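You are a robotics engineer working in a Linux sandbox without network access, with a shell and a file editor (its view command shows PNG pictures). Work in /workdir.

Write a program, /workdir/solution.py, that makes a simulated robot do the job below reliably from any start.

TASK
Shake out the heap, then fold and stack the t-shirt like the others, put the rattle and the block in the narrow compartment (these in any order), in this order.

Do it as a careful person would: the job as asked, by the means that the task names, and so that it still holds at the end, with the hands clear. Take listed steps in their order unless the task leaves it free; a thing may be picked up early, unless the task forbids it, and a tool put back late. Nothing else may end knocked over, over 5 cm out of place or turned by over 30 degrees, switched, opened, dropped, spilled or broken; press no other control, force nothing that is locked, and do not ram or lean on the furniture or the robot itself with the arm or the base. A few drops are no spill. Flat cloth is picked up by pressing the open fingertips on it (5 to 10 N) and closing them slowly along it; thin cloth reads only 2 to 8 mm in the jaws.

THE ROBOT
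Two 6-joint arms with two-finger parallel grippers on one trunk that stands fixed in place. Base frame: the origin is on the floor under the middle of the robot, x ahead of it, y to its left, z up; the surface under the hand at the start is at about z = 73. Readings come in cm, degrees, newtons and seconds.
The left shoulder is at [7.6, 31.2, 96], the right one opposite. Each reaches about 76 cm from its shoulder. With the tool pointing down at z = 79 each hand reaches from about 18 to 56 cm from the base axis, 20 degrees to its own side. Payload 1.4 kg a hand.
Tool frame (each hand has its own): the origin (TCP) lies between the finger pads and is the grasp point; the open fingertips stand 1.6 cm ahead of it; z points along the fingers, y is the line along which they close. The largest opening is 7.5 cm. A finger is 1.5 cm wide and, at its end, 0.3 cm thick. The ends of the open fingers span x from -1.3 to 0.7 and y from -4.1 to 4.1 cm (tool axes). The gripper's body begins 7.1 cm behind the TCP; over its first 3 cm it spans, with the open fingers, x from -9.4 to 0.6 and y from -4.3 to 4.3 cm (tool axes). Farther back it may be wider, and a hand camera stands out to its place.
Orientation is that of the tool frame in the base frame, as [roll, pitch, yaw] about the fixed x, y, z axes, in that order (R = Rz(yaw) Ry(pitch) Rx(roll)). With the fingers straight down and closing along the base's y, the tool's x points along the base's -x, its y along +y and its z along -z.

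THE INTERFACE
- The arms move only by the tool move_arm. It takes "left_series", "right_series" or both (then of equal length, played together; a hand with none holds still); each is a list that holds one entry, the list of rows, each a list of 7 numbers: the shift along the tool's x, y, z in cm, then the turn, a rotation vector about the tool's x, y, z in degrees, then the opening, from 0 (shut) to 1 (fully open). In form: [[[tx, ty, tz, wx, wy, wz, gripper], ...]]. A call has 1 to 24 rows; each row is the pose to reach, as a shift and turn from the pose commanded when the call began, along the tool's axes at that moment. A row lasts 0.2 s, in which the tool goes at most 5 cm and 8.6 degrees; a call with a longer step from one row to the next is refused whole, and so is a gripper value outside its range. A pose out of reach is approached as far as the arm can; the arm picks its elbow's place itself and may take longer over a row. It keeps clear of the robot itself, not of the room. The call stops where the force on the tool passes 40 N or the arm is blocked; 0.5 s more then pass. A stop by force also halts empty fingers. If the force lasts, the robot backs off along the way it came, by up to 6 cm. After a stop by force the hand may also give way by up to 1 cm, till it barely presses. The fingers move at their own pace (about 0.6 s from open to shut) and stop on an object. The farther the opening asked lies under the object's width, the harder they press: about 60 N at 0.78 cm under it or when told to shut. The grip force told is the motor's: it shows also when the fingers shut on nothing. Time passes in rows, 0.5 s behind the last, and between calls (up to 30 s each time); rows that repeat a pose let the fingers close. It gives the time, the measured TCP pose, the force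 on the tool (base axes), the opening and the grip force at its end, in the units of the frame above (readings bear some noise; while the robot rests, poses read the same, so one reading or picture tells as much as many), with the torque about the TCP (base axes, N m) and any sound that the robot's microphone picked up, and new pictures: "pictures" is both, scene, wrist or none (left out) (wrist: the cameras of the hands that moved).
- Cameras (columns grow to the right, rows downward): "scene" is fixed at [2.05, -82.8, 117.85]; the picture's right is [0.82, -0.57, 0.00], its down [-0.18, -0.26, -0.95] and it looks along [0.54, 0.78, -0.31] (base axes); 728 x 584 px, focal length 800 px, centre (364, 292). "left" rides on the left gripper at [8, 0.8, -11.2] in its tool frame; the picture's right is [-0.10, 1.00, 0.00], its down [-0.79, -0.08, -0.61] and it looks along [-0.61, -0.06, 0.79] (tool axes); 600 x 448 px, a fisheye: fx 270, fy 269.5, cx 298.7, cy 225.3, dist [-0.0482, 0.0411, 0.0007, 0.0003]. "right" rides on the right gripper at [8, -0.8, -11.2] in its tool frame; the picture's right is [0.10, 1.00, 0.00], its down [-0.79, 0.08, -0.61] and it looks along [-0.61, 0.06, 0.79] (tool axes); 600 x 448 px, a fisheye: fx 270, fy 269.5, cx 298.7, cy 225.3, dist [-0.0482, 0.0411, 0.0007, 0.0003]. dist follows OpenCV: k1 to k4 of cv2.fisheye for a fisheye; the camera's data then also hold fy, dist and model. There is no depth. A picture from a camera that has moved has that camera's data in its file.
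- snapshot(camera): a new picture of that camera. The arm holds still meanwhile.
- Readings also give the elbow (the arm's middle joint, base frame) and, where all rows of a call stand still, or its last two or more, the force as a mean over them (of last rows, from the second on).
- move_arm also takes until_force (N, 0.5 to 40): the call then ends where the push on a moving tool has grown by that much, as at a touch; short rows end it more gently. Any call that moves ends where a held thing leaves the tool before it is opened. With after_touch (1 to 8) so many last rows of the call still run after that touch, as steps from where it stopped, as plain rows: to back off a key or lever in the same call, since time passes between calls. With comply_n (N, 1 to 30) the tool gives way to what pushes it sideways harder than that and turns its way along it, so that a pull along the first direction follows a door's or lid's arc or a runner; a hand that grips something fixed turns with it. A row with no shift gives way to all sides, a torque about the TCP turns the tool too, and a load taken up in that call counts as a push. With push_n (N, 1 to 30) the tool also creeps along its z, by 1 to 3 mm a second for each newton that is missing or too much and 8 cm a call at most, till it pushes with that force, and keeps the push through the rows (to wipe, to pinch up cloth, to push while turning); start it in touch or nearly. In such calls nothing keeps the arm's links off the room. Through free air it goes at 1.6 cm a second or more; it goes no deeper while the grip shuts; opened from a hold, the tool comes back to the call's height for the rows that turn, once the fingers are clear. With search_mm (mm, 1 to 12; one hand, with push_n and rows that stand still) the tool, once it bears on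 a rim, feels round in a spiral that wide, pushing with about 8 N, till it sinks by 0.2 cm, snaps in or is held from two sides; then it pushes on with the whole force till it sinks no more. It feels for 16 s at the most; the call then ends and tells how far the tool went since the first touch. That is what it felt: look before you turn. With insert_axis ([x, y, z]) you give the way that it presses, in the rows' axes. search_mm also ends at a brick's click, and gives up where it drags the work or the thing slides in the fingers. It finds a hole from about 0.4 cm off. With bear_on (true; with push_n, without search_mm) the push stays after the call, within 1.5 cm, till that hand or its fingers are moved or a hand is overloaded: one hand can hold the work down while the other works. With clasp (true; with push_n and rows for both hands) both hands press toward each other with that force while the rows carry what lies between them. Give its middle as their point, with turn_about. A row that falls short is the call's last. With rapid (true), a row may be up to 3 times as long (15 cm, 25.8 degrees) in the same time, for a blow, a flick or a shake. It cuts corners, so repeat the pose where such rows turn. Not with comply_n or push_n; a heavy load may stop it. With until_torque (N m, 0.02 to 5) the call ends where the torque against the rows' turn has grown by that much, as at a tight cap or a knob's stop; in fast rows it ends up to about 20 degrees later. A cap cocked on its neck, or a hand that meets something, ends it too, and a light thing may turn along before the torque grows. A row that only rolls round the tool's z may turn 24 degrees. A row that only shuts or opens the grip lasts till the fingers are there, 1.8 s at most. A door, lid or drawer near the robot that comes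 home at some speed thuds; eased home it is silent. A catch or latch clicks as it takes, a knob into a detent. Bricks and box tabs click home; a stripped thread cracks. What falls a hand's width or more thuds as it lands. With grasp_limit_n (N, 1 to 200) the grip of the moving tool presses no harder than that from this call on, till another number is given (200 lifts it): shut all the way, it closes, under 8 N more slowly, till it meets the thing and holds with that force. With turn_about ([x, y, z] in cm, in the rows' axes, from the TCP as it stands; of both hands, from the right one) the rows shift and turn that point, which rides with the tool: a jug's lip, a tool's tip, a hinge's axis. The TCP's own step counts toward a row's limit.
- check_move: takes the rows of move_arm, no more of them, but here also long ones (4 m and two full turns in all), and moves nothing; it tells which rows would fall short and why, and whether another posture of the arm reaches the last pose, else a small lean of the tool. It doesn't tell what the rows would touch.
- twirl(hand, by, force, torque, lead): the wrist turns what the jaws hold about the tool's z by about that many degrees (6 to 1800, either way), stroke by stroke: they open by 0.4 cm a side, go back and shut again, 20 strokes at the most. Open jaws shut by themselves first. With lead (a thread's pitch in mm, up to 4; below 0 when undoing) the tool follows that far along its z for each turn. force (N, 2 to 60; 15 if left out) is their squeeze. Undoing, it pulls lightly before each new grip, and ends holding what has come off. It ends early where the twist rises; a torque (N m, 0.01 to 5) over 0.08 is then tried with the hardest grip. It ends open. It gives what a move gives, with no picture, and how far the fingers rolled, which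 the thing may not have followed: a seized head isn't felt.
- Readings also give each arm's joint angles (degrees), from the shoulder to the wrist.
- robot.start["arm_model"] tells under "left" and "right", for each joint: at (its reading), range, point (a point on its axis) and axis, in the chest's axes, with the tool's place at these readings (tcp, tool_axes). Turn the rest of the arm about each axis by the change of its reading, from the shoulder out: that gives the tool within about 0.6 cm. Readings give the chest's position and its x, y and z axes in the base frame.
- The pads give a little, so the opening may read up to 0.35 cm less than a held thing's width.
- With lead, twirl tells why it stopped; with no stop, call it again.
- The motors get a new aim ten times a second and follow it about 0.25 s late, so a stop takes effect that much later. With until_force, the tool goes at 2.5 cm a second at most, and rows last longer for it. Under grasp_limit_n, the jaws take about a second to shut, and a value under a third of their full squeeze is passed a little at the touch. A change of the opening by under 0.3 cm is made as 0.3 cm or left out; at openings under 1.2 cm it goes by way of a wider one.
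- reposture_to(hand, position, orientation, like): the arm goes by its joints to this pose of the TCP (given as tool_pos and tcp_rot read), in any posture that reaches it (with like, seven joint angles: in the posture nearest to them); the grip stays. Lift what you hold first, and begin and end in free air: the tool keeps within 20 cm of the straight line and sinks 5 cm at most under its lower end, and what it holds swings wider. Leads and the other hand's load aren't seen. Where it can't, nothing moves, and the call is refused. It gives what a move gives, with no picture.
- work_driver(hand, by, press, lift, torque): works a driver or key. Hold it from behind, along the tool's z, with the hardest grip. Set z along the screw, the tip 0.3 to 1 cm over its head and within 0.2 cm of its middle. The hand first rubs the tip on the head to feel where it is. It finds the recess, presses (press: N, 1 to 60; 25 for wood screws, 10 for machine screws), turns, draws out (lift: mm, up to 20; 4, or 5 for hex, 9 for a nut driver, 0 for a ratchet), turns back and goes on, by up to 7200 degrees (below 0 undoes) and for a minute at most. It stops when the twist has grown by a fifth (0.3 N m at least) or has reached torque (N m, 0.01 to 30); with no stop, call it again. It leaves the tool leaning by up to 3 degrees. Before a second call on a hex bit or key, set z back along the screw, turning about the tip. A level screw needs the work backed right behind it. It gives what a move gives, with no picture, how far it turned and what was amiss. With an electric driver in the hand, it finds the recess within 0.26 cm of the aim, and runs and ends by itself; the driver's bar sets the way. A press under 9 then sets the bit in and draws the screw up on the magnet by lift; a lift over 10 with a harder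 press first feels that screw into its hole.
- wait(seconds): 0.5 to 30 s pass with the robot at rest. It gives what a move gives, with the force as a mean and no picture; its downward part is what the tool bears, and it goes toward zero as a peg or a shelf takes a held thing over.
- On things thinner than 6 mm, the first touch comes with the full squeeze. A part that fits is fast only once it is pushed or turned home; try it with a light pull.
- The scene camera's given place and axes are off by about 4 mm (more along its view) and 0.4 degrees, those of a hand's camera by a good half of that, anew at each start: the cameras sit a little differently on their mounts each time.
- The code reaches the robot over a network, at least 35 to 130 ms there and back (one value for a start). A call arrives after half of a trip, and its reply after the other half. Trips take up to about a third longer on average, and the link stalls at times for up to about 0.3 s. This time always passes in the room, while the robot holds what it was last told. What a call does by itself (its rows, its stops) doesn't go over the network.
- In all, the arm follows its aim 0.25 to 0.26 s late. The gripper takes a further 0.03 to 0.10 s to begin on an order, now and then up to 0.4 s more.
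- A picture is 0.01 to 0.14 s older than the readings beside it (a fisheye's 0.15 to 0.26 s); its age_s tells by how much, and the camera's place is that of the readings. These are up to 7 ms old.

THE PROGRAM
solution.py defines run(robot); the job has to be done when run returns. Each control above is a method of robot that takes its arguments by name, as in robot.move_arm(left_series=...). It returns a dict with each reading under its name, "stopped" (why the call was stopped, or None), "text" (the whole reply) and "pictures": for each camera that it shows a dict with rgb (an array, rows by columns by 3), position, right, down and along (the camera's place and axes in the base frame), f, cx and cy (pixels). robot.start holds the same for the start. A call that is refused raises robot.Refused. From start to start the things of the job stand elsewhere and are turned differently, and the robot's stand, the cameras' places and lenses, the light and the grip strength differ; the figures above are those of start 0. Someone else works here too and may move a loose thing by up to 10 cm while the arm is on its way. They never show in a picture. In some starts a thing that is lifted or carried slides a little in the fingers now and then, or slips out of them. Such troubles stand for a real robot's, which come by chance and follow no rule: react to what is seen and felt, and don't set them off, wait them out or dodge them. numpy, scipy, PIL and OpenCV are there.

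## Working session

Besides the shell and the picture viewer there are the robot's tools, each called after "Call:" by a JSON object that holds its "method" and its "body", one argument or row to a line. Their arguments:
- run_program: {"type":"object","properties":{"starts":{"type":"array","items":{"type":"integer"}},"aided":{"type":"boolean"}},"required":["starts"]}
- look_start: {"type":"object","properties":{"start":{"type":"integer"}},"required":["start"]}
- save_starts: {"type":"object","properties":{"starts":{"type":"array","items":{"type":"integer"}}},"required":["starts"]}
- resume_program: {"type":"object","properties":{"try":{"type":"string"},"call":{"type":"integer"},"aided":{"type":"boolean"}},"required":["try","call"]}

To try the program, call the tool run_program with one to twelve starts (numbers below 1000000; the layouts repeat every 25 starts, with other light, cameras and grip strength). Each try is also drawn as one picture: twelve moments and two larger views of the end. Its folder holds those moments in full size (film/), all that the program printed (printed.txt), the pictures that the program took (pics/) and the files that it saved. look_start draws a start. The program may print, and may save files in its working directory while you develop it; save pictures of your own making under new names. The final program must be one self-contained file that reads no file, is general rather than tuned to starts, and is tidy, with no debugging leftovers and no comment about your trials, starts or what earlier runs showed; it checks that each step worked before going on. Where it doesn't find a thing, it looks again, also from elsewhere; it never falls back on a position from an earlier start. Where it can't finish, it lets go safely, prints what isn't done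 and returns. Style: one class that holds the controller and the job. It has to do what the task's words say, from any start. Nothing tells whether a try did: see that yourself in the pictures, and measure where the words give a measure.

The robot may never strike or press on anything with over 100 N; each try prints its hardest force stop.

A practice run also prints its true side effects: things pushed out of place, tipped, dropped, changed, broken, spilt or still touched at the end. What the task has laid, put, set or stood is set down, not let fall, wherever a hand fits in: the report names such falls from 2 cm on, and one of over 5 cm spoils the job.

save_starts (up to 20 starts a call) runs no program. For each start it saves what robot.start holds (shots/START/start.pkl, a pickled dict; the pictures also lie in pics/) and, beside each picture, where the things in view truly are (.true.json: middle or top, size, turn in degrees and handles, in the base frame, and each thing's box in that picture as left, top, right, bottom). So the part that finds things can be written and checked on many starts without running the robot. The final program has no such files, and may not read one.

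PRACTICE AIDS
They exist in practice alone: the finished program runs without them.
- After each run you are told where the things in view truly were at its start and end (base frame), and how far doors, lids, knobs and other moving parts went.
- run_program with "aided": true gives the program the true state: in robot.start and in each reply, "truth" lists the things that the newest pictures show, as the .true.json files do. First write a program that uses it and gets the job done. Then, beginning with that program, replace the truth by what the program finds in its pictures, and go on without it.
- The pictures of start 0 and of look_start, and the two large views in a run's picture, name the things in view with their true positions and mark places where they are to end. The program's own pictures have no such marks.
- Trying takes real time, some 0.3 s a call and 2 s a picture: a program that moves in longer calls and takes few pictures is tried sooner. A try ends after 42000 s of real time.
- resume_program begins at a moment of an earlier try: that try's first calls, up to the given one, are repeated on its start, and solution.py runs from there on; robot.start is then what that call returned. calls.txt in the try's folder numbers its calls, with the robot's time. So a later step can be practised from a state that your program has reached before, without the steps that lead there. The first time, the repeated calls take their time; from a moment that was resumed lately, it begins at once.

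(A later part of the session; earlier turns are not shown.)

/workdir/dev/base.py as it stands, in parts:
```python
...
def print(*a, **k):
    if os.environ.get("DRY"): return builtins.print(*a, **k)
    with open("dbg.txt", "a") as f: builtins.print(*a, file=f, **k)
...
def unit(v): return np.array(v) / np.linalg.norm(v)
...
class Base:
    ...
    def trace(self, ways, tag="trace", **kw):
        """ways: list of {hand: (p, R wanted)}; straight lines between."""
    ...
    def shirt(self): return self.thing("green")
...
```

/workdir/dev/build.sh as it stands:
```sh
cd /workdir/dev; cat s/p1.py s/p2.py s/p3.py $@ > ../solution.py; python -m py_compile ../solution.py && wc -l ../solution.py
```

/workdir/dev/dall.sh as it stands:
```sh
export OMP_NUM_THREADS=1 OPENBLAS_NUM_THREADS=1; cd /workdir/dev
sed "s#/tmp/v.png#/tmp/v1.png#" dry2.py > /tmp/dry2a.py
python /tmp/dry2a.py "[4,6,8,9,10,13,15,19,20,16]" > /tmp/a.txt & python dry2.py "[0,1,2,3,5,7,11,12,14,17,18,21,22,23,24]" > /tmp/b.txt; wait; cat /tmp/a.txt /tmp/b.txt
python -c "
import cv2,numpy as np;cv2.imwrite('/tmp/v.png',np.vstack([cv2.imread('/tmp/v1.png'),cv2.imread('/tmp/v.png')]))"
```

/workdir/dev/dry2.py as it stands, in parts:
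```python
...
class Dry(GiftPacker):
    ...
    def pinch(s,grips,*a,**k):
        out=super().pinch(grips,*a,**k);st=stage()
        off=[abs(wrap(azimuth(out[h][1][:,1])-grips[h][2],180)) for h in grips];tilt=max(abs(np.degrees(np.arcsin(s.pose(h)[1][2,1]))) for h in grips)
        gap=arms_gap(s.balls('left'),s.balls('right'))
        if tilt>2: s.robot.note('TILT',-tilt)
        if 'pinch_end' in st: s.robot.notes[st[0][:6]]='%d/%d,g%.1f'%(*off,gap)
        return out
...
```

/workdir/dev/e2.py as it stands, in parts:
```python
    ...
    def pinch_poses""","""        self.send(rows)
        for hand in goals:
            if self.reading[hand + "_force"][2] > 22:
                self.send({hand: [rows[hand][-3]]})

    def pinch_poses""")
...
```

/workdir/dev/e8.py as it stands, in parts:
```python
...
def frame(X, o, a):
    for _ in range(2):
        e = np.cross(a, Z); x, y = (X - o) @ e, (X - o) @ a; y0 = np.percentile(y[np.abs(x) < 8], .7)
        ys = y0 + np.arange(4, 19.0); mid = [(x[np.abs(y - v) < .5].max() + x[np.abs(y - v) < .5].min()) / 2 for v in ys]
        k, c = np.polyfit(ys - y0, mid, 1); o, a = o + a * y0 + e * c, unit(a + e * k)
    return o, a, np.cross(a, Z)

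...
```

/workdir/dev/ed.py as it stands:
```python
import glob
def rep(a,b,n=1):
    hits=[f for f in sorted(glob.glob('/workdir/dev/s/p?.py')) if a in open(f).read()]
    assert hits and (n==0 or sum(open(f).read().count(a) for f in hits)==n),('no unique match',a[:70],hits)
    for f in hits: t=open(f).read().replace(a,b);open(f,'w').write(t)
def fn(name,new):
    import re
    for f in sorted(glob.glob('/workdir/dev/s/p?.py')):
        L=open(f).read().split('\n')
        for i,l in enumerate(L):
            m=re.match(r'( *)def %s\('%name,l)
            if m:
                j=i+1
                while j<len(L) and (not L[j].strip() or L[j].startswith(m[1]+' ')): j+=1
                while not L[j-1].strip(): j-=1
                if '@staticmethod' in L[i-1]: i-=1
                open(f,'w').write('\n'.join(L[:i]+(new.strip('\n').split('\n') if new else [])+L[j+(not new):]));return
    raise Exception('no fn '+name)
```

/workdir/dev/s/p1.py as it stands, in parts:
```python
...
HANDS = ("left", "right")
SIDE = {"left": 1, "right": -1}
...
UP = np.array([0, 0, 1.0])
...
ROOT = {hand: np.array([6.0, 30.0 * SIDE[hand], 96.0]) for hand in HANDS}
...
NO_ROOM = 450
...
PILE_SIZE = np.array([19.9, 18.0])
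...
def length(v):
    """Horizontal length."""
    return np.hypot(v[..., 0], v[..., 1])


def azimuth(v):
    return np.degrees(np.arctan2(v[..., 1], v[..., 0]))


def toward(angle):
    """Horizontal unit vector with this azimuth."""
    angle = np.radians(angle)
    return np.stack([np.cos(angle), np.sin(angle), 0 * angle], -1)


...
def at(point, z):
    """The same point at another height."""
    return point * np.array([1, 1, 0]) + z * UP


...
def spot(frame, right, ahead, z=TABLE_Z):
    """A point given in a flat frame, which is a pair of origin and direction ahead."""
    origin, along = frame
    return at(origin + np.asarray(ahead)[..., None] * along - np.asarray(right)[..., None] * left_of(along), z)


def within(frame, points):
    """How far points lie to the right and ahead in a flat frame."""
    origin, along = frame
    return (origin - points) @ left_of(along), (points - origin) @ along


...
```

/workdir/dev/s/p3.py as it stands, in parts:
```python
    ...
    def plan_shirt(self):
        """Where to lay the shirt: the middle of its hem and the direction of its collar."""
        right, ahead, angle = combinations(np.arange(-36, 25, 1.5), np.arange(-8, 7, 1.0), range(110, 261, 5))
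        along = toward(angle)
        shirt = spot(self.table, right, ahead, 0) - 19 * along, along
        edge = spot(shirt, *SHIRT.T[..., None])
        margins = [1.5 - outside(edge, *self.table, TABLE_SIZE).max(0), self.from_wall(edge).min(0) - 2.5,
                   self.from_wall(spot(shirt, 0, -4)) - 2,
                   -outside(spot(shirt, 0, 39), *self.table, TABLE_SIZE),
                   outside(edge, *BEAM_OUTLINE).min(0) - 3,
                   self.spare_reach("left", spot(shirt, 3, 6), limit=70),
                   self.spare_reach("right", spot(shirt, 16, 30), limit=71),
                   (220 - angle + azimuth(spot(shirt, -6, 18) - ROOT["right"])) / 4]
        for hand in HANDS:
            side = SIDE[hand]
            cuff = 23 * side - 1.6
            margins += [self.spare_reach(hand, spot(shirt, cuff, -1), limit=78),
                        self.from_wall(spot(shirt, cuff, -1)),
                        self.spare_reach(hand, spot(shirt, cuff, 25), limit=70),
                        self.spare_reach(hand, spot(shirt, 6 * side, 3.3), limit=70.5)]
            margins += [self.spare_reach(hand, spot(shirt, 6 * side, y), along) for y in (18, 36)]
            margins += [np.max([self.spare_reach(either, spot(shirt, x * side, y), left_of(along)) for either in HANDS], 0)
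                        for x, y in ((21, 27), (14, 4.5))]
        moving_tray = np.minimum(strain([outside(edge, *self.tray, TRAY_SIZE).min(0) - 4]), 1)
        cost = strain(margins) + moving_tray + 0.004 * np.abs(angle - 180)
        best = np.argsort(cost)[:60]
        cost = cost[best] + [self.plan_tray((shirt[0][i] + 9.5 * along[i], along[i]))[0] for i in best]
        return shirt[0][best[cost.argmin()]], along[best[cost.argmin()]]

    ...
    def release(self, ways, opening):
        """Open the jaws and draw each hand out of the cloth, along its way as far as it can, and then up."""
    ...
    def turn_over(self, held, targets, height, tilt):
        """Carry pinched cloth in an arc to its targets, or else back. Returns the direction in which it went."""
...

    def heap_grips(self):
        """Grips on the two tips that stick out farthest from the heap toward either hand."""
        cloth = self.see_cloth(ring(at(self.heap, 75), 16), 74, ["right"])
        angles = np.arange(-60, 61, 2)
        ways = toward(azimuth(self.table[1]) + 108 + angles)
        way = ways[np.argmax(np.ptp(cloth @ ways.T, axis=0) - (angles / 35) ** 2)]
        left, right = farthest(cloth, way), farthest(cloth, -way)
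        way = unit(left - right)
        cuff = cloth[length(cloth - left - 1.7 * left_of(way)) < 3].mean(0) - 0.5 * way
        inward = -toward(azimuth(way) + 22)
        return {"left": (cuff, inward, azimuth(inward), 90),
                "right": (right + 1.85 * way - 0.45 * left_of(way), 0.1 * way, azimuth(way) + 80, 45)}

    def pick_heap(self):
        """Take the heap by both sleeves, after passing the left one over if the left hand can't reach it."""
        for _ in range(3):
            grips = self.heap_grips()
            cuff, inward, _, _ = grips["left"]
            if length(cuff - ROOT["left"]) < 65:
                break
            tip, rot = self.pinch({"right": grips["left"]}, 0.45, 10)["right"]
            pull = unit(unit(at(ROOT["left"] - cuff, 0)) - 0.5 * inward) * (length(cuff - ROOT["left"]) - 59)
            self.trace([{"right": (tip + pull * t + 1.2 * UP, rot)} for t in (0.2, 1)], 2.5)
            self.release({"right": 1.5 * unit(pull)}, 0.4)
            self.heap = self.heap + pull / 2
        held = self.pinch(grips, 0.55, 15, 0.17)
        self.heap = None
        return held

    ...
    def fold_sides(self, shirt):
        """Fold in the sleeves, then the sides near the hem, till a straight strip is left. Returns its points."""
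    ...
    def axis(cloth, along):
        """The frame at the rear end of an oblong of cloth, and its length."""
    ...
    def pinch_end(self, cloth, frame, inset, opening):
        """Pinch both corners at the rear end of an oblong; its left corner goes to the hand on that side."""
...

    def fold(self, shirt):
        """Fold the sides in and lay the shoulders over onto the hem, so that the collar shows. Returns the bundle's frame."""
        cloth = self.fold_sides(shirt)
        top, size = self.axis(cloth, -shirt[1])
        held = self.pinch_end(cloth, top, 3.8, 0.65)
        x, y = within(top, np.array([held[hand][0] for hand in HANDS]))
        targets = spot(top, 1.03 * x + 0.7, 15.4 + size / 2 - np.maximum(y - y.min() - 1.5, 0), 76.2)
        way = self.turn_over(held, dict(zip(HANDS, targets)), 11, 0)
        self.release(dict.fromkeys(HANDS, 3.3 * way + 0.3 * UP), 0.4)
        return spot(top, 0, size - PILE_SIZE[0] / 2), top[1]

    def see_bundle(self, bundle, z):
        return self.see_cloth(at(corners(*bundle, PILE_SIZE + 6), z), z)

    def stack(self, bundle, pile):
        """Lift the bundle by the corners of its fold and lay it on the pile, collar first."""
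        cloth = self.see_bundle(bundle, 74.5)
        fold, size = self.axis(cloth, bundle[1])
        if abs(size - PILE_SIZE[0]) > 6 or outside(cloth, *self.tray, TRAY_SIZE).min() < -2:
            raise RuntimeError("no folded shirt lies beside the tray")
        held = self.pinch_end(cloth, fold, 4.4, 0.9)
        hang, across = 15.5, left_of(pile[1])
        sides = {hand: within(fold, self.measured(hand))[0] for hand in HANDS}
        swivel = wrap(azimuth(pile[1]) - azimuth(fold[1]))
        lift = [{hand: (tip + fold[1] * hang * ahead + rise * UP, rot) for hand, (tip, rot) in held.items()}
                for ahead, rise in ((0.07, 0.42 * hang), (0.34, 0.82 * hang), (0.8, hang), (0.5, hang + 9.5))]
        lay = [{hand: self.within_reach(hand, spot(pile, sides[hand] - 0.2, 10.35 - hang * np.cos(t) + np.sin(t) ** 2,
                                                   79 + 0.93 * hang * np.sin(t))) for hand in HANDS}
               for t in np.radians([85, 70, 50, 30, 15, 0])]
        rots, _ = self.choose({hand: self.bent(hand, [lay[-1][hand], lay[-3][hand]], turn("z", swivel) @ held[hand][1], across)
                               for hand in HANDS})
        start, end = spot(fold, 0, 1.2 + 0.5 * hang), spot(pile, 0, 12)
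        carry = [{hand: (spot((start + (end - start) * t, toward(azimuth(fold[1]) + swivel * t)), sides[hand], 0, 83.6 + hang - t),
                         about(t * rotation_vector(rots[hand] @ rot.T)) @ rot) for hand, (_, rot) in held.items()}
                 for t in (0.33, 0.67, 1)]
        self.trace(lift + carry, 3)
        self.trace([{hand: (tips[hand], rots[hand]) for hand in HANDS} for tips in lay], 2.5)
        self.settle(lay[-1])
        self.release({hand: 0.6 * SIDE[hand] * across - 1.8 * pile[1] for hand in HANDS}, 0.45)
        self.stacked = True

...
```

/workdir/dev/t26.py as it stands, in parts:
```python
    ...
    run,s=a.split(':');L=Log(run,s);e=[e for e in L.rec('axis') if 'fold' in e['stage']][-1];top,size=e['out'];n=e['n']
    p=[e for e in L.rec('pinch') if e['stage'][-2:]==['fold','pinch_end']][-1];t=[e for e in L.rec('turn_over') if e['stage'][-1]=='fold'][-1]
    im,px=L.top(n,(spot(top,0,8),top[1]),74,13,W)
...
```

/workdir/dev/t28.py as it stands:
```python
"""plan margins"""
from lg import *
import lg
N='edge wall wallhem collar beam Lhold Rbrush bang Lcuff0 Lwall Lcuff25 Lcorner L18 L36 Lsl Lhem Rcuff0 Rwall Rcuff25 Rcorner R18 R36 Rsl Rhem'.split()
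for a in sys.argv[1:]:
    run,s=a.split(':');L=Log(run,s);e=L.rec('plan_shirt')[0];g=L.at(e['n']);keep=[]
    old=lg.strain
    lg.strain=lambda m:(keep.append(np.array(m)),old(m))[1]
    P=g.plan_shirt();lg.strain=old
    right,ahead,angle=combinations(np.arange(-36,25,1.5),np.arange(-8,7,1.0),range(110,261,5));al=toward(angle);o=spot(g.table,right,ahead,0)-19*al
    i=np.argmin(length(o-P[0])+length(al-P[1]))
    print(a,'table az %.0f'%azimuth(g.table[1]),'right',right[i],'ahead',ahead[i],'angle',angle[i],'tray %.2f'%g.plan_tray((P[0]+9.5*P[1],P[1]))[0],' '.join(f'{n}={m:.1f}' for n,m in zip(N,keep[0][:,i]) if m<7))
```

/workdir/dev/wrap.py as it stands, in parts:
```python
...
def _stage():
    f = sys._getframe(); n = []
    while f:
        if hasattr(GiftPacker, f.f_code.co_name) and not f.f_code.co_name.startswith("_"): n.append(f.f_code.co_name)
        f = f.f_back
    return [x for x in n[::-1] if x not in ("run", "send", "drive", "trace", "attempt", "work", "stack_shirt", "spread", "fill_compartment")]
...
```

```bash
cd /workdir/dev; sed -i 's/keep\[0\]\[:,i\]/keep[1][:,i]/' t28.py; python t28.py 028:85 028:79 027:119 027:88 026:58 026:81; cat dry2.py | sed -n 1,200p
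```

```text
028:85 table az -45 right -22.5 ahead -5.0 angle 225 tray 2.83 edge=-0.5 wall=5.5 Lhold=4.1 bang=0.1 L18=5.1 L36=1.5 Rcuff0=1.3 Rwall=6.4 Rhem=1.7
028:79 table az -46 right -18.0 ahead -6.0 angle 225 tray 2.76 edge=-1.3 wall=6.3 Lhold=4.5 bang=0.3 L18=5.6 L36=2.1 Rcuff0=1.2 Rhem=1.6
027:119 table az -45 right -27.0 ahead -4.0 angle 225 tray 2.01 edge=0.5 wall=4.5 bang=1.5 L36=6.1 Lsl=6.9 Rcuff0=1.4 Rwall=5.4 Rhem=1.6
027:88 table az -45 right -21.0 ahead -4.0 angle 225 tray 1.70 edge=0.5 wall=4.5 bang=1.5 L36=6.2 Lsl=6.4 Rcuff0=2.0 Rwall=5.4 Rhem=2.1
026:58 table az -45 right -30.0 ahead -3.0 angle 215 tray 1.66 edge=0.1 wall=5.6 Lhold=4.2 bang=3.5 Lcorner=6.6 Rcuff0=2.7 Rwall=1.3 Rhem=2.3
026:81 table az -46 right -19.5 ahead -3.0 angle 215 tray 1.86 edge=0.2 wall=5.5 Lhold=3.7 bang=3.2 Lcorner=6.1 Rcuff0=2.9 Rwall=1.4 Rhem=2.6
"""dry2.py layouts [v]: the job on a kinematic stand-in with perfect sight"""
import sys,pickle,time,inspect,traceback
exec(compile(''.join(open(f'/workdir/dev/s/p{i}.py').read() for i in (1,2,3)),'sol','exec'))
np.set_printoptions(precision=1,suppress=True,linewidth=200,legacy='1.25')
LAY=pickle.load(open('/workdir/dev/layouts.pkl','rb'));V=len(sys.argv)>2
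def stage():
    f=sys._getframe();n=[]
    while f: 
        if f.f_code.co_filename=='sol': n.append(f.f_code.co_name)
        f=f.f_back
    return [x for x in n[::-1] if x not in ('run','send','drive','trace','<lambda>','<genexpr>','attempt','work','stack_shirt','spread','fill_compartment')]
class Fake:
    class Refused(Exception): pass
    def __init__(s,st):
        s.start=st;s.cur=dict(st);s.t=0;s.notes={};s.times={};s.rows=[]
        s.p={h:(np.array(st[h+'_tool_pos']),turn('xyz',*st[h+'_tcp_rot'])) for h in HANDS}
    def note(s,k,v): k='.'.join(stage()[:1]+stage()[1:][-1:])+':'+k;s.notes[k]=min(s.notes.get(k,1e9),round(float(v),1))
    def move_arm(s,**kw):
        k=3 if kw.get('rapid') else 1;P0=dict(s.p);H=[h for h in HANDS if h+'_series' in kw];n=len(kw[H[0]+'_series'][0]);assert 0<n<=24
        for i in range(n):
            for h in H:
                r=np.array(kw[h+'_series'][0][i]);p0,R0=P0[h];p,R=p0+R0@r[:3],R0@about(r[3:6]);assert 0<=r[6]<=1
                assert np.linalg.norm(p-s.p[h][0])<=5*k and np.linalg.norm(rotation_vector(R@s.p[h][1].T))<=8.6*k,('step',np.linalg.norm(p-s.p[h][0]),np.linalg.norm(rotation_vector(R@s.p[h][1].T)))
                s.p[h]=(p,R);s.cur[h+'_tool_pos']=list(p);s.cur[h+'_tcp_rot']=list(Rotation.from_matrix(R).as_euler('xyz',degrees=True));s.cur[h+'_grip_width']=max(0 if 'shake_off' in stage() else .8,7.5*r[6])
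            B={h:s.g.room(h,s.p[h][0]-s.p[h][1]@TCP,s.p[h][1][None]) for h in HANDS}
            s.rows.append((stage(),dict(s.p),{h:B[h][0][0] for h in HANDS}))
            for h in H:
                q=B[h][0][0];over=np.maximum(q-JOINT_HIGH,JOINT_LOW-q).max()
                if -50<B[h][2][0]<-.8 and 'lower' not in stage() and 'jaws' not in stage(): s.note(h[0]+'gap',B[h][2][0])
                if over>3: s.note(h[0]+'lim',-over)
                if s.g.table is not None and s.g.from_wall(s.p[h][0])<1.5: s.note('wall',s.g.from_wall(s.p[h][0]))
            a=arms_gap(B['left'][1][0],B['right'][1][0])
            if a<2: s.note('arms',a)
        s.t+=.2*n+.6;s.times[stage()[0]]=s.times.get(stage()[0],0)+.2*n+.6;s.cur['stopped']=None;return dict(s.cur)
def poly(frame,P):
    X=spot(frame,*np.array(P,float).T);m=np.zeros(GRID.shape[:2],np.uint8);cv2.fillPoly(m,[((X-GRID[0,0])[:,1::-1]*CELLS_PER_CM).astype(np.int32)],1);return GRID[m>0].astype(float)
def sym(h): h=np.array(h,float);return np.r_[h,h[::-1]*[-1,1]]
HEAP=(np.array([(80,762),(100,742),(92,700),(100,655),(185,650),(235,610),(295,568),(308,598),(350,612),(388,648),(383,678),(342,688),(340,862),(290,865),(260,838),(195,822),(162,843)])-[240,720])/14*[1,-1]
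class Dry(GiftPacker):
    def attempt(s,f,*a,tries=0): s.troubles=();return f(*a)
    def look(s,hands): s.send({h:[s.aim[h]] for h in hands});return [SimpleNamespace(cloth=0)]*len(hands)
    def calibrate(s,v): return dict(heap=s.heap0[0])
    def see_table(s,*a): f=toward(s.L['yaw']);return f*(s.L['off']+26)+left_of(f)*(s.heap0[0]@left_of(f)-4),f
    def see_tray(s,v): return s.tray or (at(np.array(s.L['tray']['centre']),0),toward(s.L['tray']['yaw']+90))
    def see_pile(s,v): return spot(s.tray,0,PILE_IN_TRAY),s.tray[1]
    def note_toys(s,v): s.toys={**{n:(np.array(s.L[n]['centre']),toward(s.L[n]['yaw'])) for n in TOYS},**s.toys}
    def from_above(s,v,z,*m):
        s.n['sq']=n=s.n.get('sq',0)+1
        return [outside(GRID,*s.pile(),PILE_SIZE+(3 if n==1 else 0))<0]
    def see_toys(s,*a): return dict(s.toys)
    def plan_shirt(s): s.plan=super().plan_shirt();return s.plan
    def choose(s,o):
        r,c=super().choose(o)
        if stage()==['stack']: s.robot.notes['lay']='/'.join('%d:%d'%(np.degrees(np.arccos(np.clip(r[h]@o[h][1][np.argmin(o[h][2])].T@left_of(s.tray[1])@left_of(s.tray[1]),-1,1))),np.degrees(np.arccos(-r[h][2,2]))) for h in HANDS)
        if c>200 and 'slide_tray' not in stage() and stage()[-2:-1]!=['fold_edge'] and 'tuck' not in stage(): s.robot.note('cost',-c)
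        return r,c
    def pinch(s,grips,*a,**k):
        out=super().pinch(grips,*a,**k);st=stage()
        off=[abs(wrap(azimuth(out[h][1][:,1])-grips[h][2],180)) for h in grips];tilt=max(abs(np.degrees(np.arcsin(s.pose(h)[1][2,1]))) for h in grips)
        gap=arms_gap(s.balls('left'),s.balls('right'))
        if tilt>2: s.robot.note('TILT',-tilt)
        if 'pinch_end' in st: s.robot.notes[st[0][:6]]='%d/%d,g%.1f'%(*off,gap)
        return out
    def carry_toy(s,n,*a,**k): p=s.toys[n];super().carry_toy(n,*a,**k);s.moves.append((n,p,s.toys[n]))
    def slide_tray(s,g): s.trays.append(s.tray);s.paths+=s.tray_path(s.tray,g);super().slide_tray(g)
    def see_cloth(s,v,z,hands=HANDS):
        s.view_of(v,hands)
        st=stage();s.n[st[0]]=n=s.n.get(st[0],0)+1
        if 'pick_heap' in st: return poly((s.heap0[0]+(n-1)*9*unit(ROOT['left']-s.heap0[0]),s.heap0[1]),HEAP)
        if 'fold_sides' in st and n>1: return poly(s.plan,np.clip(sym([(13.5,0),(8.5,20),(8.5,36.5),(4.8,38.5)]),[-8.3 if n>3 else -13,-9],[8.3 if n>2 else 20,50]))
        if 'smooth' in st and n==2: return poly(s.plan,np.clip(SHIRT,[-15,-9],[16,50]))
        if 'see_bundle' in st: return poly(s.plan,sym([(8.7,-.5),(8.7,18.7)]))
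        return poly(s.plan,SHIRT)
if __name__=='__main__':
  ims=[]
  for k in eval(sys.argv[1]):
    L=LAY[k];r=Fake(L['start']);g=r.g=Dry(r);g.L=L;g.n={};g.moves=[];g.trays=[];g.paths=[];c=np.array(L['green']['centre']);g.heap0=c,toward(azimuth(np.array(L['green']['neck'])-c)+23);t=time.time();err=''
    try: g.work()
    except Exception as e: err='EXC '+repr(e)+' '+str([f'{f.name}:{f.lineno}' for f in traceback.extract_tb(e.__traceback__)][2:])
    print(k,'a %.0f'%(azimuth(g.plan[1])%360) if hasattr(g,'plan') else '','T %.0f+%.0f'%(r.t,time.time()-t),'toys',len(g.moves),' '.join(f'{a}={b}' for a,b in r.notes.items()),err,flush=True)
    if V: print({a:round(b) for a,b in r.times.items()})
    im=np.full((360,380,3),255,np.uint8);px=lambda X:np.int32(np.c_[(70-X[:,1])*2.3,(115-X[:,0])*2.3])
    def draw(X,c,w=1): cv2.polylines(im,[px(np.array(X))],True,c,w)
    draw(corners(*g.table,TABLE_SIZE),(0,0,0));draw(corners(*BEAM_OUTLINE),(90,90,90));draw(spot(g.heap0,*HEAP.T),(0,200,0))
    for h in HANDS: draw(ROOT[h]+67.5*toward(np.arange(0,360,5)),(200,200,200))
    if hasattr(g,'plan'): draw(spot(g.plan,*SHIRT.T),(0,120,0),2)
    for T in g.paths: draw(corners(*T,TRAY_SIZE),(200,230,255))
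    for i,T in enumerate(g.trays+[g.tray]*(g.tray is not None)): draw(corners(*T,TRAY_SIZE),(0,120,220),1+(i==0))
    for n,a,b in g.moves:
        col=(255,0,0) if n=='rattle' else (0,0,255);draw(corners(*a,TOY_SIZE[n]),col);draw(corners(*b,TOY_SIZE[n]),col);draw([a[0],b[0]],col)
    cv2.putText(im,str(k),(5,55),0,.8,(0,0,0),2);ims.append(im[30:330])
  ims+=[ims[0]*0]*(-len(ims)%5);cv2.imwrite('/tmp/v.png',np.vstack([np.hstack(ims[i:i+5]) for i in range(0,len(ims),5)]))
  if len(sys.argv)>3:
    for st,P,Q in r.rows:
        if sys.argv[3] in '.'.join(st): print('.'.join(st[1:]),*[f"{(P[h][0]-P[h][1]@TCP).round()} {Q[h].round()}" for h in HANDS],round(float(arms_gap(*[g.room(h,P[h][0]-P[h][1]@TCP,P[h][1][None])[1][0] for h in HANDS])),1))
```

```bash
cd /workdir/dev; python - <<'E'
from ed import *
fn('pinch_end','''
    @staticmethod
    def end_grips(cloth, frame, inset, margin, toe):
        """Grips on both corners at the rear end of an oblong, turned in toward its middle by the angle toe."""
        x, y = within(frame, cloth)
        grips = {}
        for hand, side in zip(HANDS, np.percentile(x[np.abs(y - 6.5) < 0.5], [0, 100]) + [margin, -margin]):
            closing = azimuth(frame[1]) - toe * SIDE[hand]
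            grips[hand] = spot(frame, side, y[np.abs(x - side) < 0.5].min() + inset), toward(closing), closing, 30
        return grips
''')
fn('fold','''
    def fold(self, shirt):
        """Fold the sides in and lay the shoulders over onto the hem, so that the collar shows. Returns the bundle's frame."""
        for again in range(3):
            cloth = self.fold_sides(shirt)
            top, size = self.axis(cloth, -shirt[1])
            grips = self.end_grips(cloth, top, 3.8, 2.2, 20)
            if again == 2 or self.pinch_poses({"left": grips["left"]}, 0.65, 33)[1] < NO_ROOM / 2:
                break
            pull = unit(at(ROOT["left"] - grips["left"][0], 0))
            self.pass_over((grips["left"][0], -pull, azimuth(pull), 90), 4 * pull)
        held = self.pinch(grips, 0.65, 33, 0.19)
        x, y = within(top, np.array([held[hand][0] for hand in HANDS]))
        targets = spot(top, 1.02 * x + 0.7, 15.2 + size / 2 - np.maximum(y - y.min() - 1.5, 0), 76.2)
        way = self.turn_over(held, dict(zip(HANDS, targets)), 11, 0)
        self.release(dict.fromkeys(HANDS, 3.3 * way + 0.3 * UP), 0.4)
        return spot(top, 0, size - PILE_SIZE[0] / 2), top[1]
''')
rep('held = self.pinch_end(cloth, fold, 4.4, 0.9)','held = self.pinch(self.end_grips(cloth, fold, 4.4, 2.5, 0), 0.9, 33, 0.19)')
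rep('''            tip, rot = self.pinch({"right": grips["left"]}, 0.45, 10)["right"]
            pull = unit(unit(at(ROOT["left"] - cuff, 0)) - 0.5 * inward) * (length(cuff - ROOT["left"]) - 59)
            self.trace([{"right": (tip + pull * t + 1.2 * UP, rot)} for t in (0.2, 1)], 2.5)
            self.release({"right": 1.5 * unit(pull)}, 0.4)
''','''            pull = unit(unit(at(ROOT["left"] - cuff, 0)) - 0.5 * inward) * (length(cuff - ROOT["left"]) - 59)
            self.pass_over(grips["left"], pull)
''')
rep('''    def heap_grips(self):''','''    def pass_over(self, grip, pull):
        """With the right hand, draw a piece of the shirt toward the left one, which can't reach it."""
        tip, rot = self.pinch({"right": grip}, 0.45, 10)["right"]
        self.trace([{"right": (tip + pull * t + 1.2 * UP, rot)} for t in (0.2, 1)], 2.5)
        self.release({"right": 1.5 * unit(pull)}, 0.4)

    def heap_grips(self):''')
rep('''spot(shirt, 6 * side, y), along) for y in (18, 36)]''','''spot(shirt, 6 * side + x, y), along) for x, y in ((0, 18), (-2, 36))]''')
E
sed -i "s/if 'pinch_end' in st:/if st[-1] in ('fold','stack') or st[-2:] in (['fold','pinch'],['stack','pinch']):/" dry2.py
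sed -i "s/e\['stage'\]\[-2:\]==\['fold','pinch_end'\]/e['stage'][-1:]==['fold'] or e['stage'][-2:]==['fold','pinch_end']/" t26.py t27.py
python t28.py 028:85 028:79 027:119; timeout 560 bash dall.sh
```

```text
028:85 table az -45 right -24.0 ahead -6.0 angle 225 tray 2.29 edge=-1.5 wall=6.5 Lhold=4.9 bang=0.6 L18=6.1 L36=1.0 Rcuff0=0.8 Rhem=1.1
028:79 table az -46 right -18.0 ahead -6.0 angle 225 tray 2.76 edge=-1.3 wall=6.3 Lhold=4.5 bang=0.3 L18=5.6 L36=0.2 Rcuff0=1.2 Rhem=1.6
027:119 table az -45 right -27.0 ahead -4.0 angle 225 tray 2.01 edge=0.5 wall=4.5 bang=1.5 L36=4.2 Lsl=6.9 Rcuff0=1.4 Rwall=5.4 Rhem=1.6
4 a 225 T 389+21 toys 4 fold=5/10,g5.3 stack=10/15,g3.9 lay=6:47/0:10 
6 a 220 T 422+24 toys 5 fold=5/10,g5.1 stack=5/10,g4.8 lay=6:47/0:14 
8 a 215 T 422+20 toys 4 fold=4/10,g5.4 stack=0/5,g5.5 lay=6:48/0:17 
9 a 220 T 402+22 toys 5 fold=4/10,g5.3 stack=0/5,g5.4 lay=0:38/0:22 
10 a 225 T 421+22 toys 4 fold=5/10,g5.2 stack=10/10,g3.9 lay=6:47/0:6 
13 a 225 T 391+18 toys 4 fold=4/10,g5.1 stack=5/15,g4.2 lay=6:47/0:13 
15 a 225 T 397+18 toys 4 fold=5/10,g5.2 stack=10/10,g5.0 lay=6:47/0:14 
19 a 225 T 418+20 toys 4 fold=5/10,g5.2 stack=10/10,g5.2 lay=5:47/0:14 
20 a 215 T 413+17 toys 4 fold=5/10,g5.2 stack=0/5,g5.5 lay=6:48/0:18 
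16 a 180 T 387+18 toys 4 fold=0/0,g7.5 stack=0/0,g7.8 lay=6:40/15:35 
0 a 170 T 431+24 toys 6 fold=0/0,g7.1 stack=0/0,g8.0 lay=0:34/11:24 
1 a 170 T 422+24 toys 6 fold=0/0,g7.1 stack=0/0,g7.1 lay=3:38/0:29 
2 a 180 T 437+22 toys 6 fold=0/0,g7.5 stack=0/0,g7.8 lay=0:34/11:24 
3 a 180 T 425+22 toys 5 fold=0/0,g7.8 stack=0/0,g7.5 lay=0:34/11:25 
5 a 180 T 435+23 toys 6 fold=0/0,g7.5 stack=0/0,g7.8 lay=0:34/0:33 
7 a 180 T 433+20 toys 6 fold=0/0,g7.5 stack=0/0,g7.8 lay=0:34/0:34 
11 a 175 T 407+21 toys 6 fold=0/0,g7.8 stack=0/0,g7.7 lay=0:34/12:23 
12 a 175 T 412+19 toys 5 fold=0/0,g7.8 stack=0/0,g7.9 lay=0:34/12:24 
14 a 180 T 427+19 toys 6 fold=0/0,g7.8 stack=0/0,g7.5 lay=0:34/0:34 
17 a 170 T 411+22 toys 5 fold=0/0,g7.8 stack=0/0,g7.1 lay=0:34/0:29 
18 a 180 T 420+21 toys 4 fold=0/0,g7.7 stack=0/0,g7.5 lay=0:34/0:34 
21 a 180 T 428+20 toys 6 fold=0/0,g7.5 stack=0/0,g7.8 lay=0:34/0:34 
22 a 180 T 413+19 toys 5 fold=0/0,g7.5 stack=0/0,g7.8 lay=6:40/12:23 
23 a 170 T 407+18 toys 5 fold=5/0,g6.8 stack=0/0,g7.9 lay=0:34/0:34 
24 a 180 T 417+19 toys 4 fold=0/0,g7.5 stack=0/0,g7.8 lay=0:34/0:34 
```

```bash
cd /workdir/dev; cat var.py; cp var.py var0.py; cat > var.py <<'E'
def _variant(g, robot):
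    """Practice only: in layout 10, exercise the pass-over before the half fold once."""
    plain, done = g.pinch_poses, []
    def poses(grips, *a):
        out = plain(grips, *a)
        if _stage()[-1:] == ["fold"] and not done and np.allclose(g.home[0][:2], [21.9, -63.3], atol=2.5):
            done.append(1)
            return out[0], 9999
        return out
    g.pinch_poses = poses
E
python - <<'E'
import pickle,numpy as np
L=pickle.load(open('/workdir/dev/layouts.pkl','rb'))
print([k for k in range(25) if np.allclose(L[k]['tray']['centre'][:2],[21.9,-63.3],atol=3.2)])
E
rm -rf s029; cp -r s s029; bash build.sh wrap.py var.py
```

```text
def _variant(g, robot): pass
[10]
1653 ../solution.py
```

Call:
{"method": "run_program", "body": {
  "starts": [85,62,75,322,82,83,86,87,90,91,92,93],
  "aided": true
}}

```text
start 85: the program ran to its end; ended at 451 s after 225 calls; force stops 0; side effects: none; picture: runs/029_start85/film.png
truly, at the start (base frame, cm): green baby t-shirt middle [42.3, -37.8, 75.3], its own corners (two of the hem, then the upper outer ends) [[34.8, -32.6, 73.2], [35.3, -41.8, 74.5], [39.6, -47.9, 74.1], [47.4, -28.3, 73.1]], the middle of its top edge [47.1, -48.0, 74.5], 24% lying open; rattle middle [62.8, -11.0, 74.6], turned -171.0 degrees; narrow compartment top [31.7, -71.7, 73.6], turned -131.0 degrees; block middle [44.6, -7.8, 74.9], turned 160.0 degrees; folded baby t-shirt middle [18.0, -60.4, 76.6], turned -130.0 degrees; folded baby t-shirt middle [18.9, -60.3, 74.6], turned -132.0 degrees; wooden gift tray middle [21.9, -63.3, 74.3], turned -131.0 degrees
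truly, at the end (base frame, cm): green baby t-shirt middle [17.3, -59.3, 79.2], its own corners (two of the hem, then the upper outer ends) [[22.8, -62.3, 78.5], [20.8, -61.7, 78.2], [22.2, -61.4, 79.4], [19.6, -62.7, 79.7]], the middle of its top edge [24.8, -65.7, 77.8], 28% lying open; rattle middle [29.6, -74.2, 75.2], turned 49.0 degrees; narrow compartment top [32.0, -71.6, 73.6], turned -132.0 degrees; block middle [35.6, -66.6, 75.5], turned 49.0 degrees; folded baby t-shirt middle [18.5, -60.1, 76.6], turned -130.0 degrees; folded baby t-shirt middle [19.3, -60.1, 74.6], turned -133.0 degrees; wooden gift tray middle [22.4, -63.1, 74.3], turned -132.0 degrees
truly, parts that move: light switch rocker turns from -7 (shut) to 7 (open) degrees: -7 at the start, -7 to -7 on the way, -7 at the end

start 62: the program ran to its end; ended at 437 s after 230 calls; force stops 0; side effects: none; picture: runs/029_start62/film.png
truly, at the start (base frame, cm): green baby t-shirt middle [47.9, -0.1, 75.3], its own corners (two of the hem, then the upper outer ends) [[39.1, -2.3, 73.2], [46.2, -8.0, 74.5], [53.7, -8.7, 74.1], [44.1, 10.0, 73.1]], the middle of its top edge [58.7, -3.1, 74.5], 24% lying open; rattle middle [51.4, 37.2, 74.6], turned -173.0 degrees; narrow compartment top [65.9, -32.3, 73.6], turned -84.0 degrees; block middle [38.1, 42.5, 74.9], turned -71.0 degrees; folded baby t-shirt middle [48.3, -34.6, 76.6], turned -83.0 degrees; folded baby t-shirt middle [48.8, -33.7, 74.6], turned -85.0 degrees
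truly, at the end (base frame, cm): green baby t-shirt middle [47.2, -32.6, 79.1], its own corners (two of the hem, then the upper outer ends) [[54.4, -30.0, 78.9], [54.7, -34.8, 78.4], [52.2, -32.7, 79.5], [46.4, -28.5, 78.7]], the middle of its top edge [56.7, -31.4, 77.8], 29% lying open; rattle middle [65.6, -34.8, 75.2], turned 98.0 degrees; narrow compartment top [65.1, -31.6, 73.6], turned -83.0 degrees; block middle [64.2, -25.0, 75.5], turned -172.0 degrees; folded baby t-shirt middle [47.6, -34.0, 76.6], turned -82.0 degrees
truly, parts that move: light switch rocker turns from -7 (shut) to 7 (open) degrees: -7 at the start, -7 to -7 on the way, -7 at the end

start 75: the program ran to its end; ended at 464 s after 254 calls; force stops 0; side effects: none; picture: runs/029_start75/film.png
truly, at the start (base frame, cm): green baby t-shirt middle [44.4, 3.1, 75.3], its own corners (two of the hem, then the upper outer ends) [[35.4, 2.1, 73.2], [41.7, -4.5, 74.5], [49.0, -6.2, 74.1], [41.9, 13.6, 73.1]], the middle of its top edge [54.7, -1.3, 74.5], 24% lying open; rattle middle [42.5, 17.4, 74.6], turned -37.0 degrees; narrow compartment top [62.3, -28.6, 73.6], turned -84.0 degrees; block middle [57.9, 27.3, 74.9], turned 166.0 degrees; folded baby t-shirt middle [44.7, -30.8, 76.6], turned -83.0 degrees; folded baby t-shirt middle [45.2, -29.9, 74.6], turned -86.0 degrees; wooden gift tray middle [49.5, -29.9, 74.3], turned -84.0 degrees
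truly, at the end (base frame, cm): green baby t-shirt middle [42.0, -31.0, 78.9], its own corners (two of the hem, then the upper outer ends) [[49.4, -27.1, 78.4], [48.3, -40.7, 78.2], [47.0, -30.2, 78.9], [41.2, -31.9, 78.1]], the middle of its top edge [52.2, -30.1, 77.8], 31% lying open; rattle middle [60.1, -34.3, 75.2], turned -86.0 degrees; narrow compartment top [60.7, -29.9, 73.6], turned -87.0 degrees; block middle [59.5, -24.3, 75.5], turned 94.0 degrees; folded baby t-shirt middle [43.0, -31.3, 76.6], turned -86.0 degrees
truly, parts that move: light switch rocker turns from -7 (shut) to 7 (open) degrees: -7 at the start, -7 to -7 on the way, -7 at the end

start 322: the program ran to its end; ended at 447 s after 236 calls; force stops 0; side effects: none; picture: runs/029_start322/film.png
truly, at the start (base frame, cm): green baby t-shirt middle [47.1, -4.9, 75.3], its own corners (two of the hem, then the upper outer ends) [[38.0, -4.8, 73.2], [43.6, -12.1, 74.5], [50.6, -14.7, 74.1], [45.9, 5.8, 73.1]], the middle of its top edge [56.9, -10.5, 74.5], 24% lying open; rattle middle [40.7, 39.3, 74.6], turned -101.0 degrees; narrow compartment top [65.1, -43.3, 73.6], turned -87.0 degrees; block middle [38.9, 22.0, 74.9], turned -47.0 degrees; folded baby t-shirt middle [47.4, -44.7, 76.6], turned -85.0 degrees; folded baby t-shirt middle [48.0, -44.1, 74.6], turned -88.0 degrees
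truly, at the end (base frame, cm): green baby t-shirt middle [46.6, -44.2, 79.0], its own corners (two of the hem, then the upper outer ends) [[52.5, -44.1, 78.5], [51.2, -48.1, 78.9], [52.2, -41.0, 79.5], [51.4, -44.5, 78.4]], the middle of its top edge [57.2, -43.1, 77.5], 30% lying open; rattle middle [64.7, -47.2, 75.2], turned 92.0 degrees; narrow compartment top [64.6, -42.8, 73.6], turned -88.0 degrees; block middle [64.3, -36.9, 75.5], turned -87.0 degrees
truly, parts that move: light switch rocker turns from -7 (shut) to 7 (open) degrees: -7 at the start, -7 to -7 on the way, -7 at the end

start 82: the program ran to its end; ended at 406 s after 210 calls; force stops 0; side effects: none; picture: runs/029_start82/film.png
truly, at the start (base frame, cm): green baby t-shirt middle [41.3, -3.2, 75.3], its own corners (two of the hem, then the upper outer ends) [[32.3, -4.2, 73.2], [38.6, -10.8, 74.5], [45.9, -12.5, 74.1], [38.9, 7.3, 73.1]], the middle of its top edge [51.6, -7.6, 74.4], 24% lying open; rattle middle [31.7, 32.6, 74.6], turned 120.0 degrees; narrow compartment top [61.7, -35.4, 73.6], turned -92.0 degrees; block middle [43.2, 16.3, 74.9], turned -137.0 degrees; folded baby t-shirt middle [44.0, -35.3, 76.6], turned -91.0 degrees; folded baby t-shirt middle [44.6, -34.7, 74.6], turned -93.0 degrees; wooden gift tray middle [48.9, -35.0, 74.3], turned -92.0 degrees
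truly, at the end (base frame, cm): green baby t-shirt middle [42.9, -33.8, 78.9], its own corners (two of the hem, then the upper outer ends) [[51.3, -31.8, 78.7], [48.7, -36.7, 78.7], [47.8, -28.0, 79.0], [44.4, -35.7, 78.1]], the middle of its top edge [53.0, -33.0, 77.6], 28% lying open; rattle middle [60.9, -38.3, 75.2], turned -92.0 degrees; narrow compartment top [61.4, -34.8, 73.6], turned -93.0 degrees; block middle [61.5, -28.6, 75.5], turned -168.0 degrees; folded baby t-shirt middle [43.0, -34.1, 76.6], turned -93.0 degrees
truly, parts that move: light switch rocker turns from -7 (shut) to 7 (open) degrees: -7 at the start, -7 to -7 on the way, -7 at the end

start 83: the program ran to its end; ended at 498 s after 242 calls; force stops 0; side effects: none; picture: runs/029_start83/film.png
truly, at the start (base frame, cm): green baby t-shirt middle [33.4, -42.1, 75.3], its own corners (two of the hem, then the upper outer ends) [[24.5, -40.2, 73.2], [28.5, -48.4, 74.5], [34.8, -52.4, 74.1], [34.4, -31.4, 73.1]], the middle of its top edge [41.8, -49.6, 74.5], 24% lying open; rattle middle [57.6, -0.3, 74.6], turned 117.0 degrees; narrow compartment top [23.4, -70.6, 73.6], turned -144.0 degrees; block middle [55.5, -15.6, 74.9], turned 109.0 degrees; folded baby t-shirt middle [12.6, -56.5, 76.6], turned -143.0 degrees; folded baby t-shirt middle [13.3, -56.6, 74.6], turned -145.0 degrees; wooden gift tray middle [15.8, -60.2, 74.3], turned -144.0 degrees
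truly, at the end (base frame, cm): green baby t-shirt middle [13.0, -56.6, 79.0], its own corners (two of the hem, then the upper outer ends) [[19.4, -62.0, 79.3], [16.2, -62.8, 78.3], [15.6, -62.6, 79.1], [12.5, -55.5, 78.1]], the middle of its top edge [18.7, -64.6, 77.9], 29% lying open; rattle middle [19.2, -74.9, 75.2], turned -150.0 degrees; narrow compartment top [22.0, -72.8, 73.6], turned -151.0 degrees; block middle [27.4, -70.0, 75.5], turned 28.0 degrees; folded baby t-shirt middle [13.5, -57.0, 76.6], turned -149.0 degrees; folded baby t-shirt middle [13.7, -57.4, 74.6], turned -153.0 degrees
truly, parts that move: light switch rocker turns from -7 (shut) to 7 (open) degrees: -7 at the start, -7 to -7 on the way, -7 at the end
spread: a move was stopped: stopped in row 8 (left hand): the arm was blocked (hand on something outside); the commanded pose is now the measured one

start 86: the program ran to its end; ended at 409 s after 227 calls; force stops 0; side effects: none; picture: runs/029_start86/film.png
truly, at the start (base frame, cm): green baby t-shirt middle [39.4, 13.1, 75.3], its own corners (two of the hem, then the upper outer ends) [[31.3, 9.0, 73.2], [39.6, 5.1, 74.5], [47.0, 6.0, 74.1], [33.4, 22.1, 73.1]], the middle of its top edge [50.6, 12.6, 74.5], 24% lying open; rattle middle [31.0, 39.5, 74.6], turned -40.0 degrees; narrow compartment top [58.3, -25.9, 73.6], turned -84.0 degrees; block middle [54.8, 29.7, 74.9], turned 136.0 degrees; folded baby t-shirt middle [40.7, -28.1, 76.6], turned -83.0 degrees; folded baby t-shirt middle [41.2, -27.2, 74.6], turned -86.0 degrees; wooden gift tray middle [45.5, -27.2, 74.3], turned -84.0 degrees
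truly, at the end (base frame, cm): green baby t-shirt middle [38.5, -27.1, 78.8], its own corners (two of the hem, then the upper outer ends) [[45.7, -22.4, 78.9], [41.1, -39.0, 75.1], [46.9, -28.4, 77.8], [43.1, -29.1, 78.2]], the middle of its top edge [48.9, -23.6, 77.5], 34% lying open; rattle middle [57.2, -30.0, 75.2], turned 96.0 degrees; narrow compartment top [58.3, -25.9, 73.6], turned -84.0 degrees; block middle [56.2, -19.5, 75.5], turned 97.0 degrees; folded baby t-shirt middle [39.5, -28.4, 76.6], turned -82.0 degrees
truly, parts that move: light switch rocker turns from -7 (shut) to 7 (open) degrees: -7 at the start, -7 to -7 on the way, -7 at the end

start 87: the program ran to its end; ended at 392 s after 207 calls; force stops 0; side effects: none; picture: runs/029_start87/film.png
truly, at the start (base frame, cm): green baby t-shirt middle [47.9, 0.0, 75.3], its own corners (two of the hem, then the upper outer ends) [[39.1, -2.3, 73.2], [46.2, -7.9, 74.5], [53.7, -8.7, 74.1], [44.1, 10.0, 73.1]], the middle of its top edge [58.7, -3.1, 74.5], 24% lying open; rattle middle [51.4, 37.2, 74.6], turned -173.0 degrees; narrow compartment top [65.9, -32.3, 73.6], turned -84.0 degrees; block middle [38.1, 42.5, 74.9], turned -71.0 degrees; folded baby t-shirt middle [48.3, -34.6, 76.6], turned -83.0 degrees; folded baby t-shirt middle [48.8, -33.7, 74.6], turned -85.0 degrees; wooden gift tray middle [53.1, -33.7, 74.3], turned -84.0 degrees
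truly, at the end (base frame, cm): green baby t-shirt middle [48.3, -32.6, 79.0], its own corners (two of the hem, then the upper outer ends) [[56.5, -30.6, 78.4], [53.7, -38.3, 78.5], [56.7, -29.5, 78.7], [47.4, -32.7, 78.2]], the middle of its top edge [58.0, -29.7, 77.8], 28% lying open; rattle middle [65.7, -34.2, 75.2], turned 98.0 degrees; narrow compartment top [65.5, -31.0, 73.6], turned -83.0 degrees; block middle [64.0, -24.0, 75.5], turned -172.0 degrees
truly, parts that move: light switch rocker turns from -7 (shut) to 7 (open) degrees: -7 at the start, -7 to -7 on the way, -7 at the end
pack_toys: a move was stopped: stopped in row 3 (left hand): the held thing left the tool; the commanded pose is now the measured one

start 90: the program ran to its end; ended at 427 s after 210 calls; force stops 0; side effects: none; picture: runs/029_start90/film.png
truly, at the start (base frame, cm): green baby t-shirt middle [34.4, -34.5, 75.3], its own corners (two of the hem, then the upper outer ends) [[25.5, -32.8, 73.2], [29.6, -40.9, 74.5], [36.1, -44.7, 74.1], [35.2, -23.7, 73.1]], the middle of its top edge [43.0, -41.8, 74.5], 24% lying open; rattle middle [63.1, -6.3, 74.6], turned -94.0 degrees; narrow compartment top [21.3, -71.4, 73.6], turned -111.0 degrees; block middle [51.4, 4.5, 74.9], turned -53.0 degrees; wooden gift tray middle [9.4, -66.7, 74.3], turned -111.0 degrees; folded baby t-shirt middle [4.7, -65.3, 76.6], turned -110.0 degrees; folded baby t-shirt middle [5.5, -64.7, 74.6], turned -113.0 degrees
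truly, at the end (base frame, cm): green baby t-shirt middle [4.5, -64.6, 79.0], its own corners (two of the hem, then the upper outer ends) [[12.2, -58.6, 78.4], [6.6, -66.4, 78.7], [12.2, -67.2, 78.0], [2.0, -58.3, 78.9]], the middle of its top edge [15.0, -67.9, 76.8], 32% lying open; rattle middle [21.0, -73.1, 75.2], turned 70.0 degrees; narrow compartment top [22.3, -71.2, 73.6], turned -111.0 degrees; block middle [23.6, -64.4, 75.5], turned -110.0 degrees
truly, parts that move: light switch rocker turns from -7 (shut) to 7 (open) degrees: -7 at the start, -7 to -7 on the way, -7 at the end

start 91: the program ran to its end; ended at 390 s after 193 calls; force stops 0; side effects: none; picture: runs/029_start91/film.png
truly, at the start (base frame, cm): green baby t-shirt middle [44.7, -28.9, 75.3], its own corners (two of the hem, then the upper outer ends) [[36.1, -31.8, 73.2], [43.7, -36.9, 74.5], [51.2, -37.1, 74.1], [40.2, -19.2, 73.1]], the middle of its top edge [55.8, -31.1, 74.5], 24% lying open; rattle middle [40.7, -4.9, 74.6], turned -47.0 degrees; narrow compartment top [64.3, -59.4, 73.6], turned -83.0 degrees; block middle [51.2, 15.9, 74.9], turned -176.0 degrees; folded baby t-shirt middle [46.7, -61.9, 76.6], turned -82.0 degrees; folded baby t-shirt middle [47.2, -61.0, 74.6], turned -84.0 degrees; wooden gift tray middle [51.5, -61.0, 74.3], turned -83.0 degrees
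truly, at the end (base frame, cm): green baby t-shirt middle [45.1, -61.2, 79.0], its own corners (two of the hem, then the upper outer ends) [[51.6, -57.8, 79.4], [52.5, -67.5, 78.4], [51.5, -59.8, 78.2], [43.6, -60.2, 78.2]], the middle of its top edge [55.2, -59.4, 77.8], 30% lying open; rattle middle [63.7, -61.7, 75.2], turned -84.0 degrees; narrow compartment top [63.5, -58.8, 73.6], turned -83.0 degrees; block middle [63.6, -52.5, 75.5], turned 156.0 degrees
truly, parts that move: light switch rocker turns from -7 (shut) to 7 (open) degrees: -7 at the start, -7 to -7 on the way, -7 at the end

start 92: the program ran to its end; ended at 405 s after 212 calls; force stops 0; side effects: none; picture: runs/029_start92/film.png
truly, at the start (base frame, cm): green baby t-shirt middle [48.4, 0.1, 75.3], its own corners (two of the hem, then the upper outer ends) [[39.3, 0.2, 73.2], [44.9, -7.1, 74.5], [51.9, -9.7, 74.1], [47.3, 10.8, 73.1]], the middle of its top edge [58.1, -5.5, 74.5], 24% lying open; rattle middle [36.8, 30.0, 74.6], turned 152.0 degrees; narrow compartment top [66.0, -41.6, 73.6], turned -105.0 degrees; block middle [41.2, 45.6, 74.9], turned 61.0 degrees; folded baby t-shirt middle [48.8, -37.3, 76.6], turned -104.0 degrees; folded baby t-shirt middle [49.2, -37.0, 74.6], turned -107.0 degrees; wooden gift tray middle [53.6, -38.2, 74.3], turned -105.0 degrees
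truly, at the end (base frame, cm): green baby t-shirt middle [47.2, -37.2, 79.1], its own corners (two of the hem, then the upper outer ends) [[56.0, -37.3, 78.4], [53.0, -41.8, 78.2], [53.0, -39.7, 78.2], [48.1, -34.2, 79.1]], the middle of its top edge [55.9, -38.0, 78.7], 28% lying open; rattle middle [63.7, -45.7, 75.2], turned 74.0 degrees; narrow compartment top [65.3, -41.7, 73.6], turned -105.0 degrees; block middle [66.0, -36.1, 75.5], turned -74.0 degrees; folded baby t-shirt middle [48.1, -37.6, 76.6], turned -104.0 degrees
truly, parts that move: light switch rocker turns from -7 (shut) to 7 (open) degrees: -7 at the start, -7 to -7 on the way, -7 at the end

start 93: the program ran to its end; ended at 358 s after 192 calls; force stops 0; side effects: none; picture: runs/029_start93/film.png
truly, at the start (base frame, cm): green baby t-shirt middle [47.2, 10.0, 75.3], its own corners (two of the hem, then the upper outer ends) [[38.1, 11.0, 73.2], [42.8, 3.2, 74.5], [49.6, -0.1, 74.1], [47.1, 20.8, 73.1]], the middle of its top edge [56.2, 3.4, 74.5], 24% lying open; rattle middle [49.8, 37.0, 74.6], turned 31.0 degrees; narrow compartment top [71.1, -21.1, 73.6], turned -93.0 degrees; block middle [31.7, 39.4, 74.9], turned 151.0 degrees; folded baby t-shirt middle [53.3, -20.6, 76.6], turned -92.0 degrees; folded baby t-shirt middle [53.9, -20.1, 74.6], turned -94.0 degrees; wooden gift tray middle [58.2, -20.5, 74.3], turned -93.0 degrees
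truly, at the end (base frame, cm): green baby t-shirt middle [51.9, -21.9, 79.0], its own corners (two of the hem, then the upper outer ends) [[61.2, -18.5, 78.4], [59.4, -26.4, 79.0], [56.5, -20.2, 78.2], [49.2, -19.5, 78.9]], the middle of its top edge [61.3, -21.4, 78.0], 29% lying open; rattle middle [70.1, -25.8, 75.2], turned -91.0 degrees; narrow compartment top [70.4, -21.6, 73.6], turned -91.0 degrees; block middle [70.2, -15.5, 75.5], turned 0.0 degrees; folded baby t-shirt middle [52.6, -21.8, 76.6], turned -90.0 degrees; folded baby t-shirt middle [53.2, -21.2, 74.6], turned -92.0 degrees; wooden gift tray middle [57.5, -21.4, 74.3], turned -91.0 degrees
truly, parts that move: light switch rocker turns from -7 (shut) to 7 (open) degrees: -7 at the start, -7 to -7 on the way, -7 at the end
```

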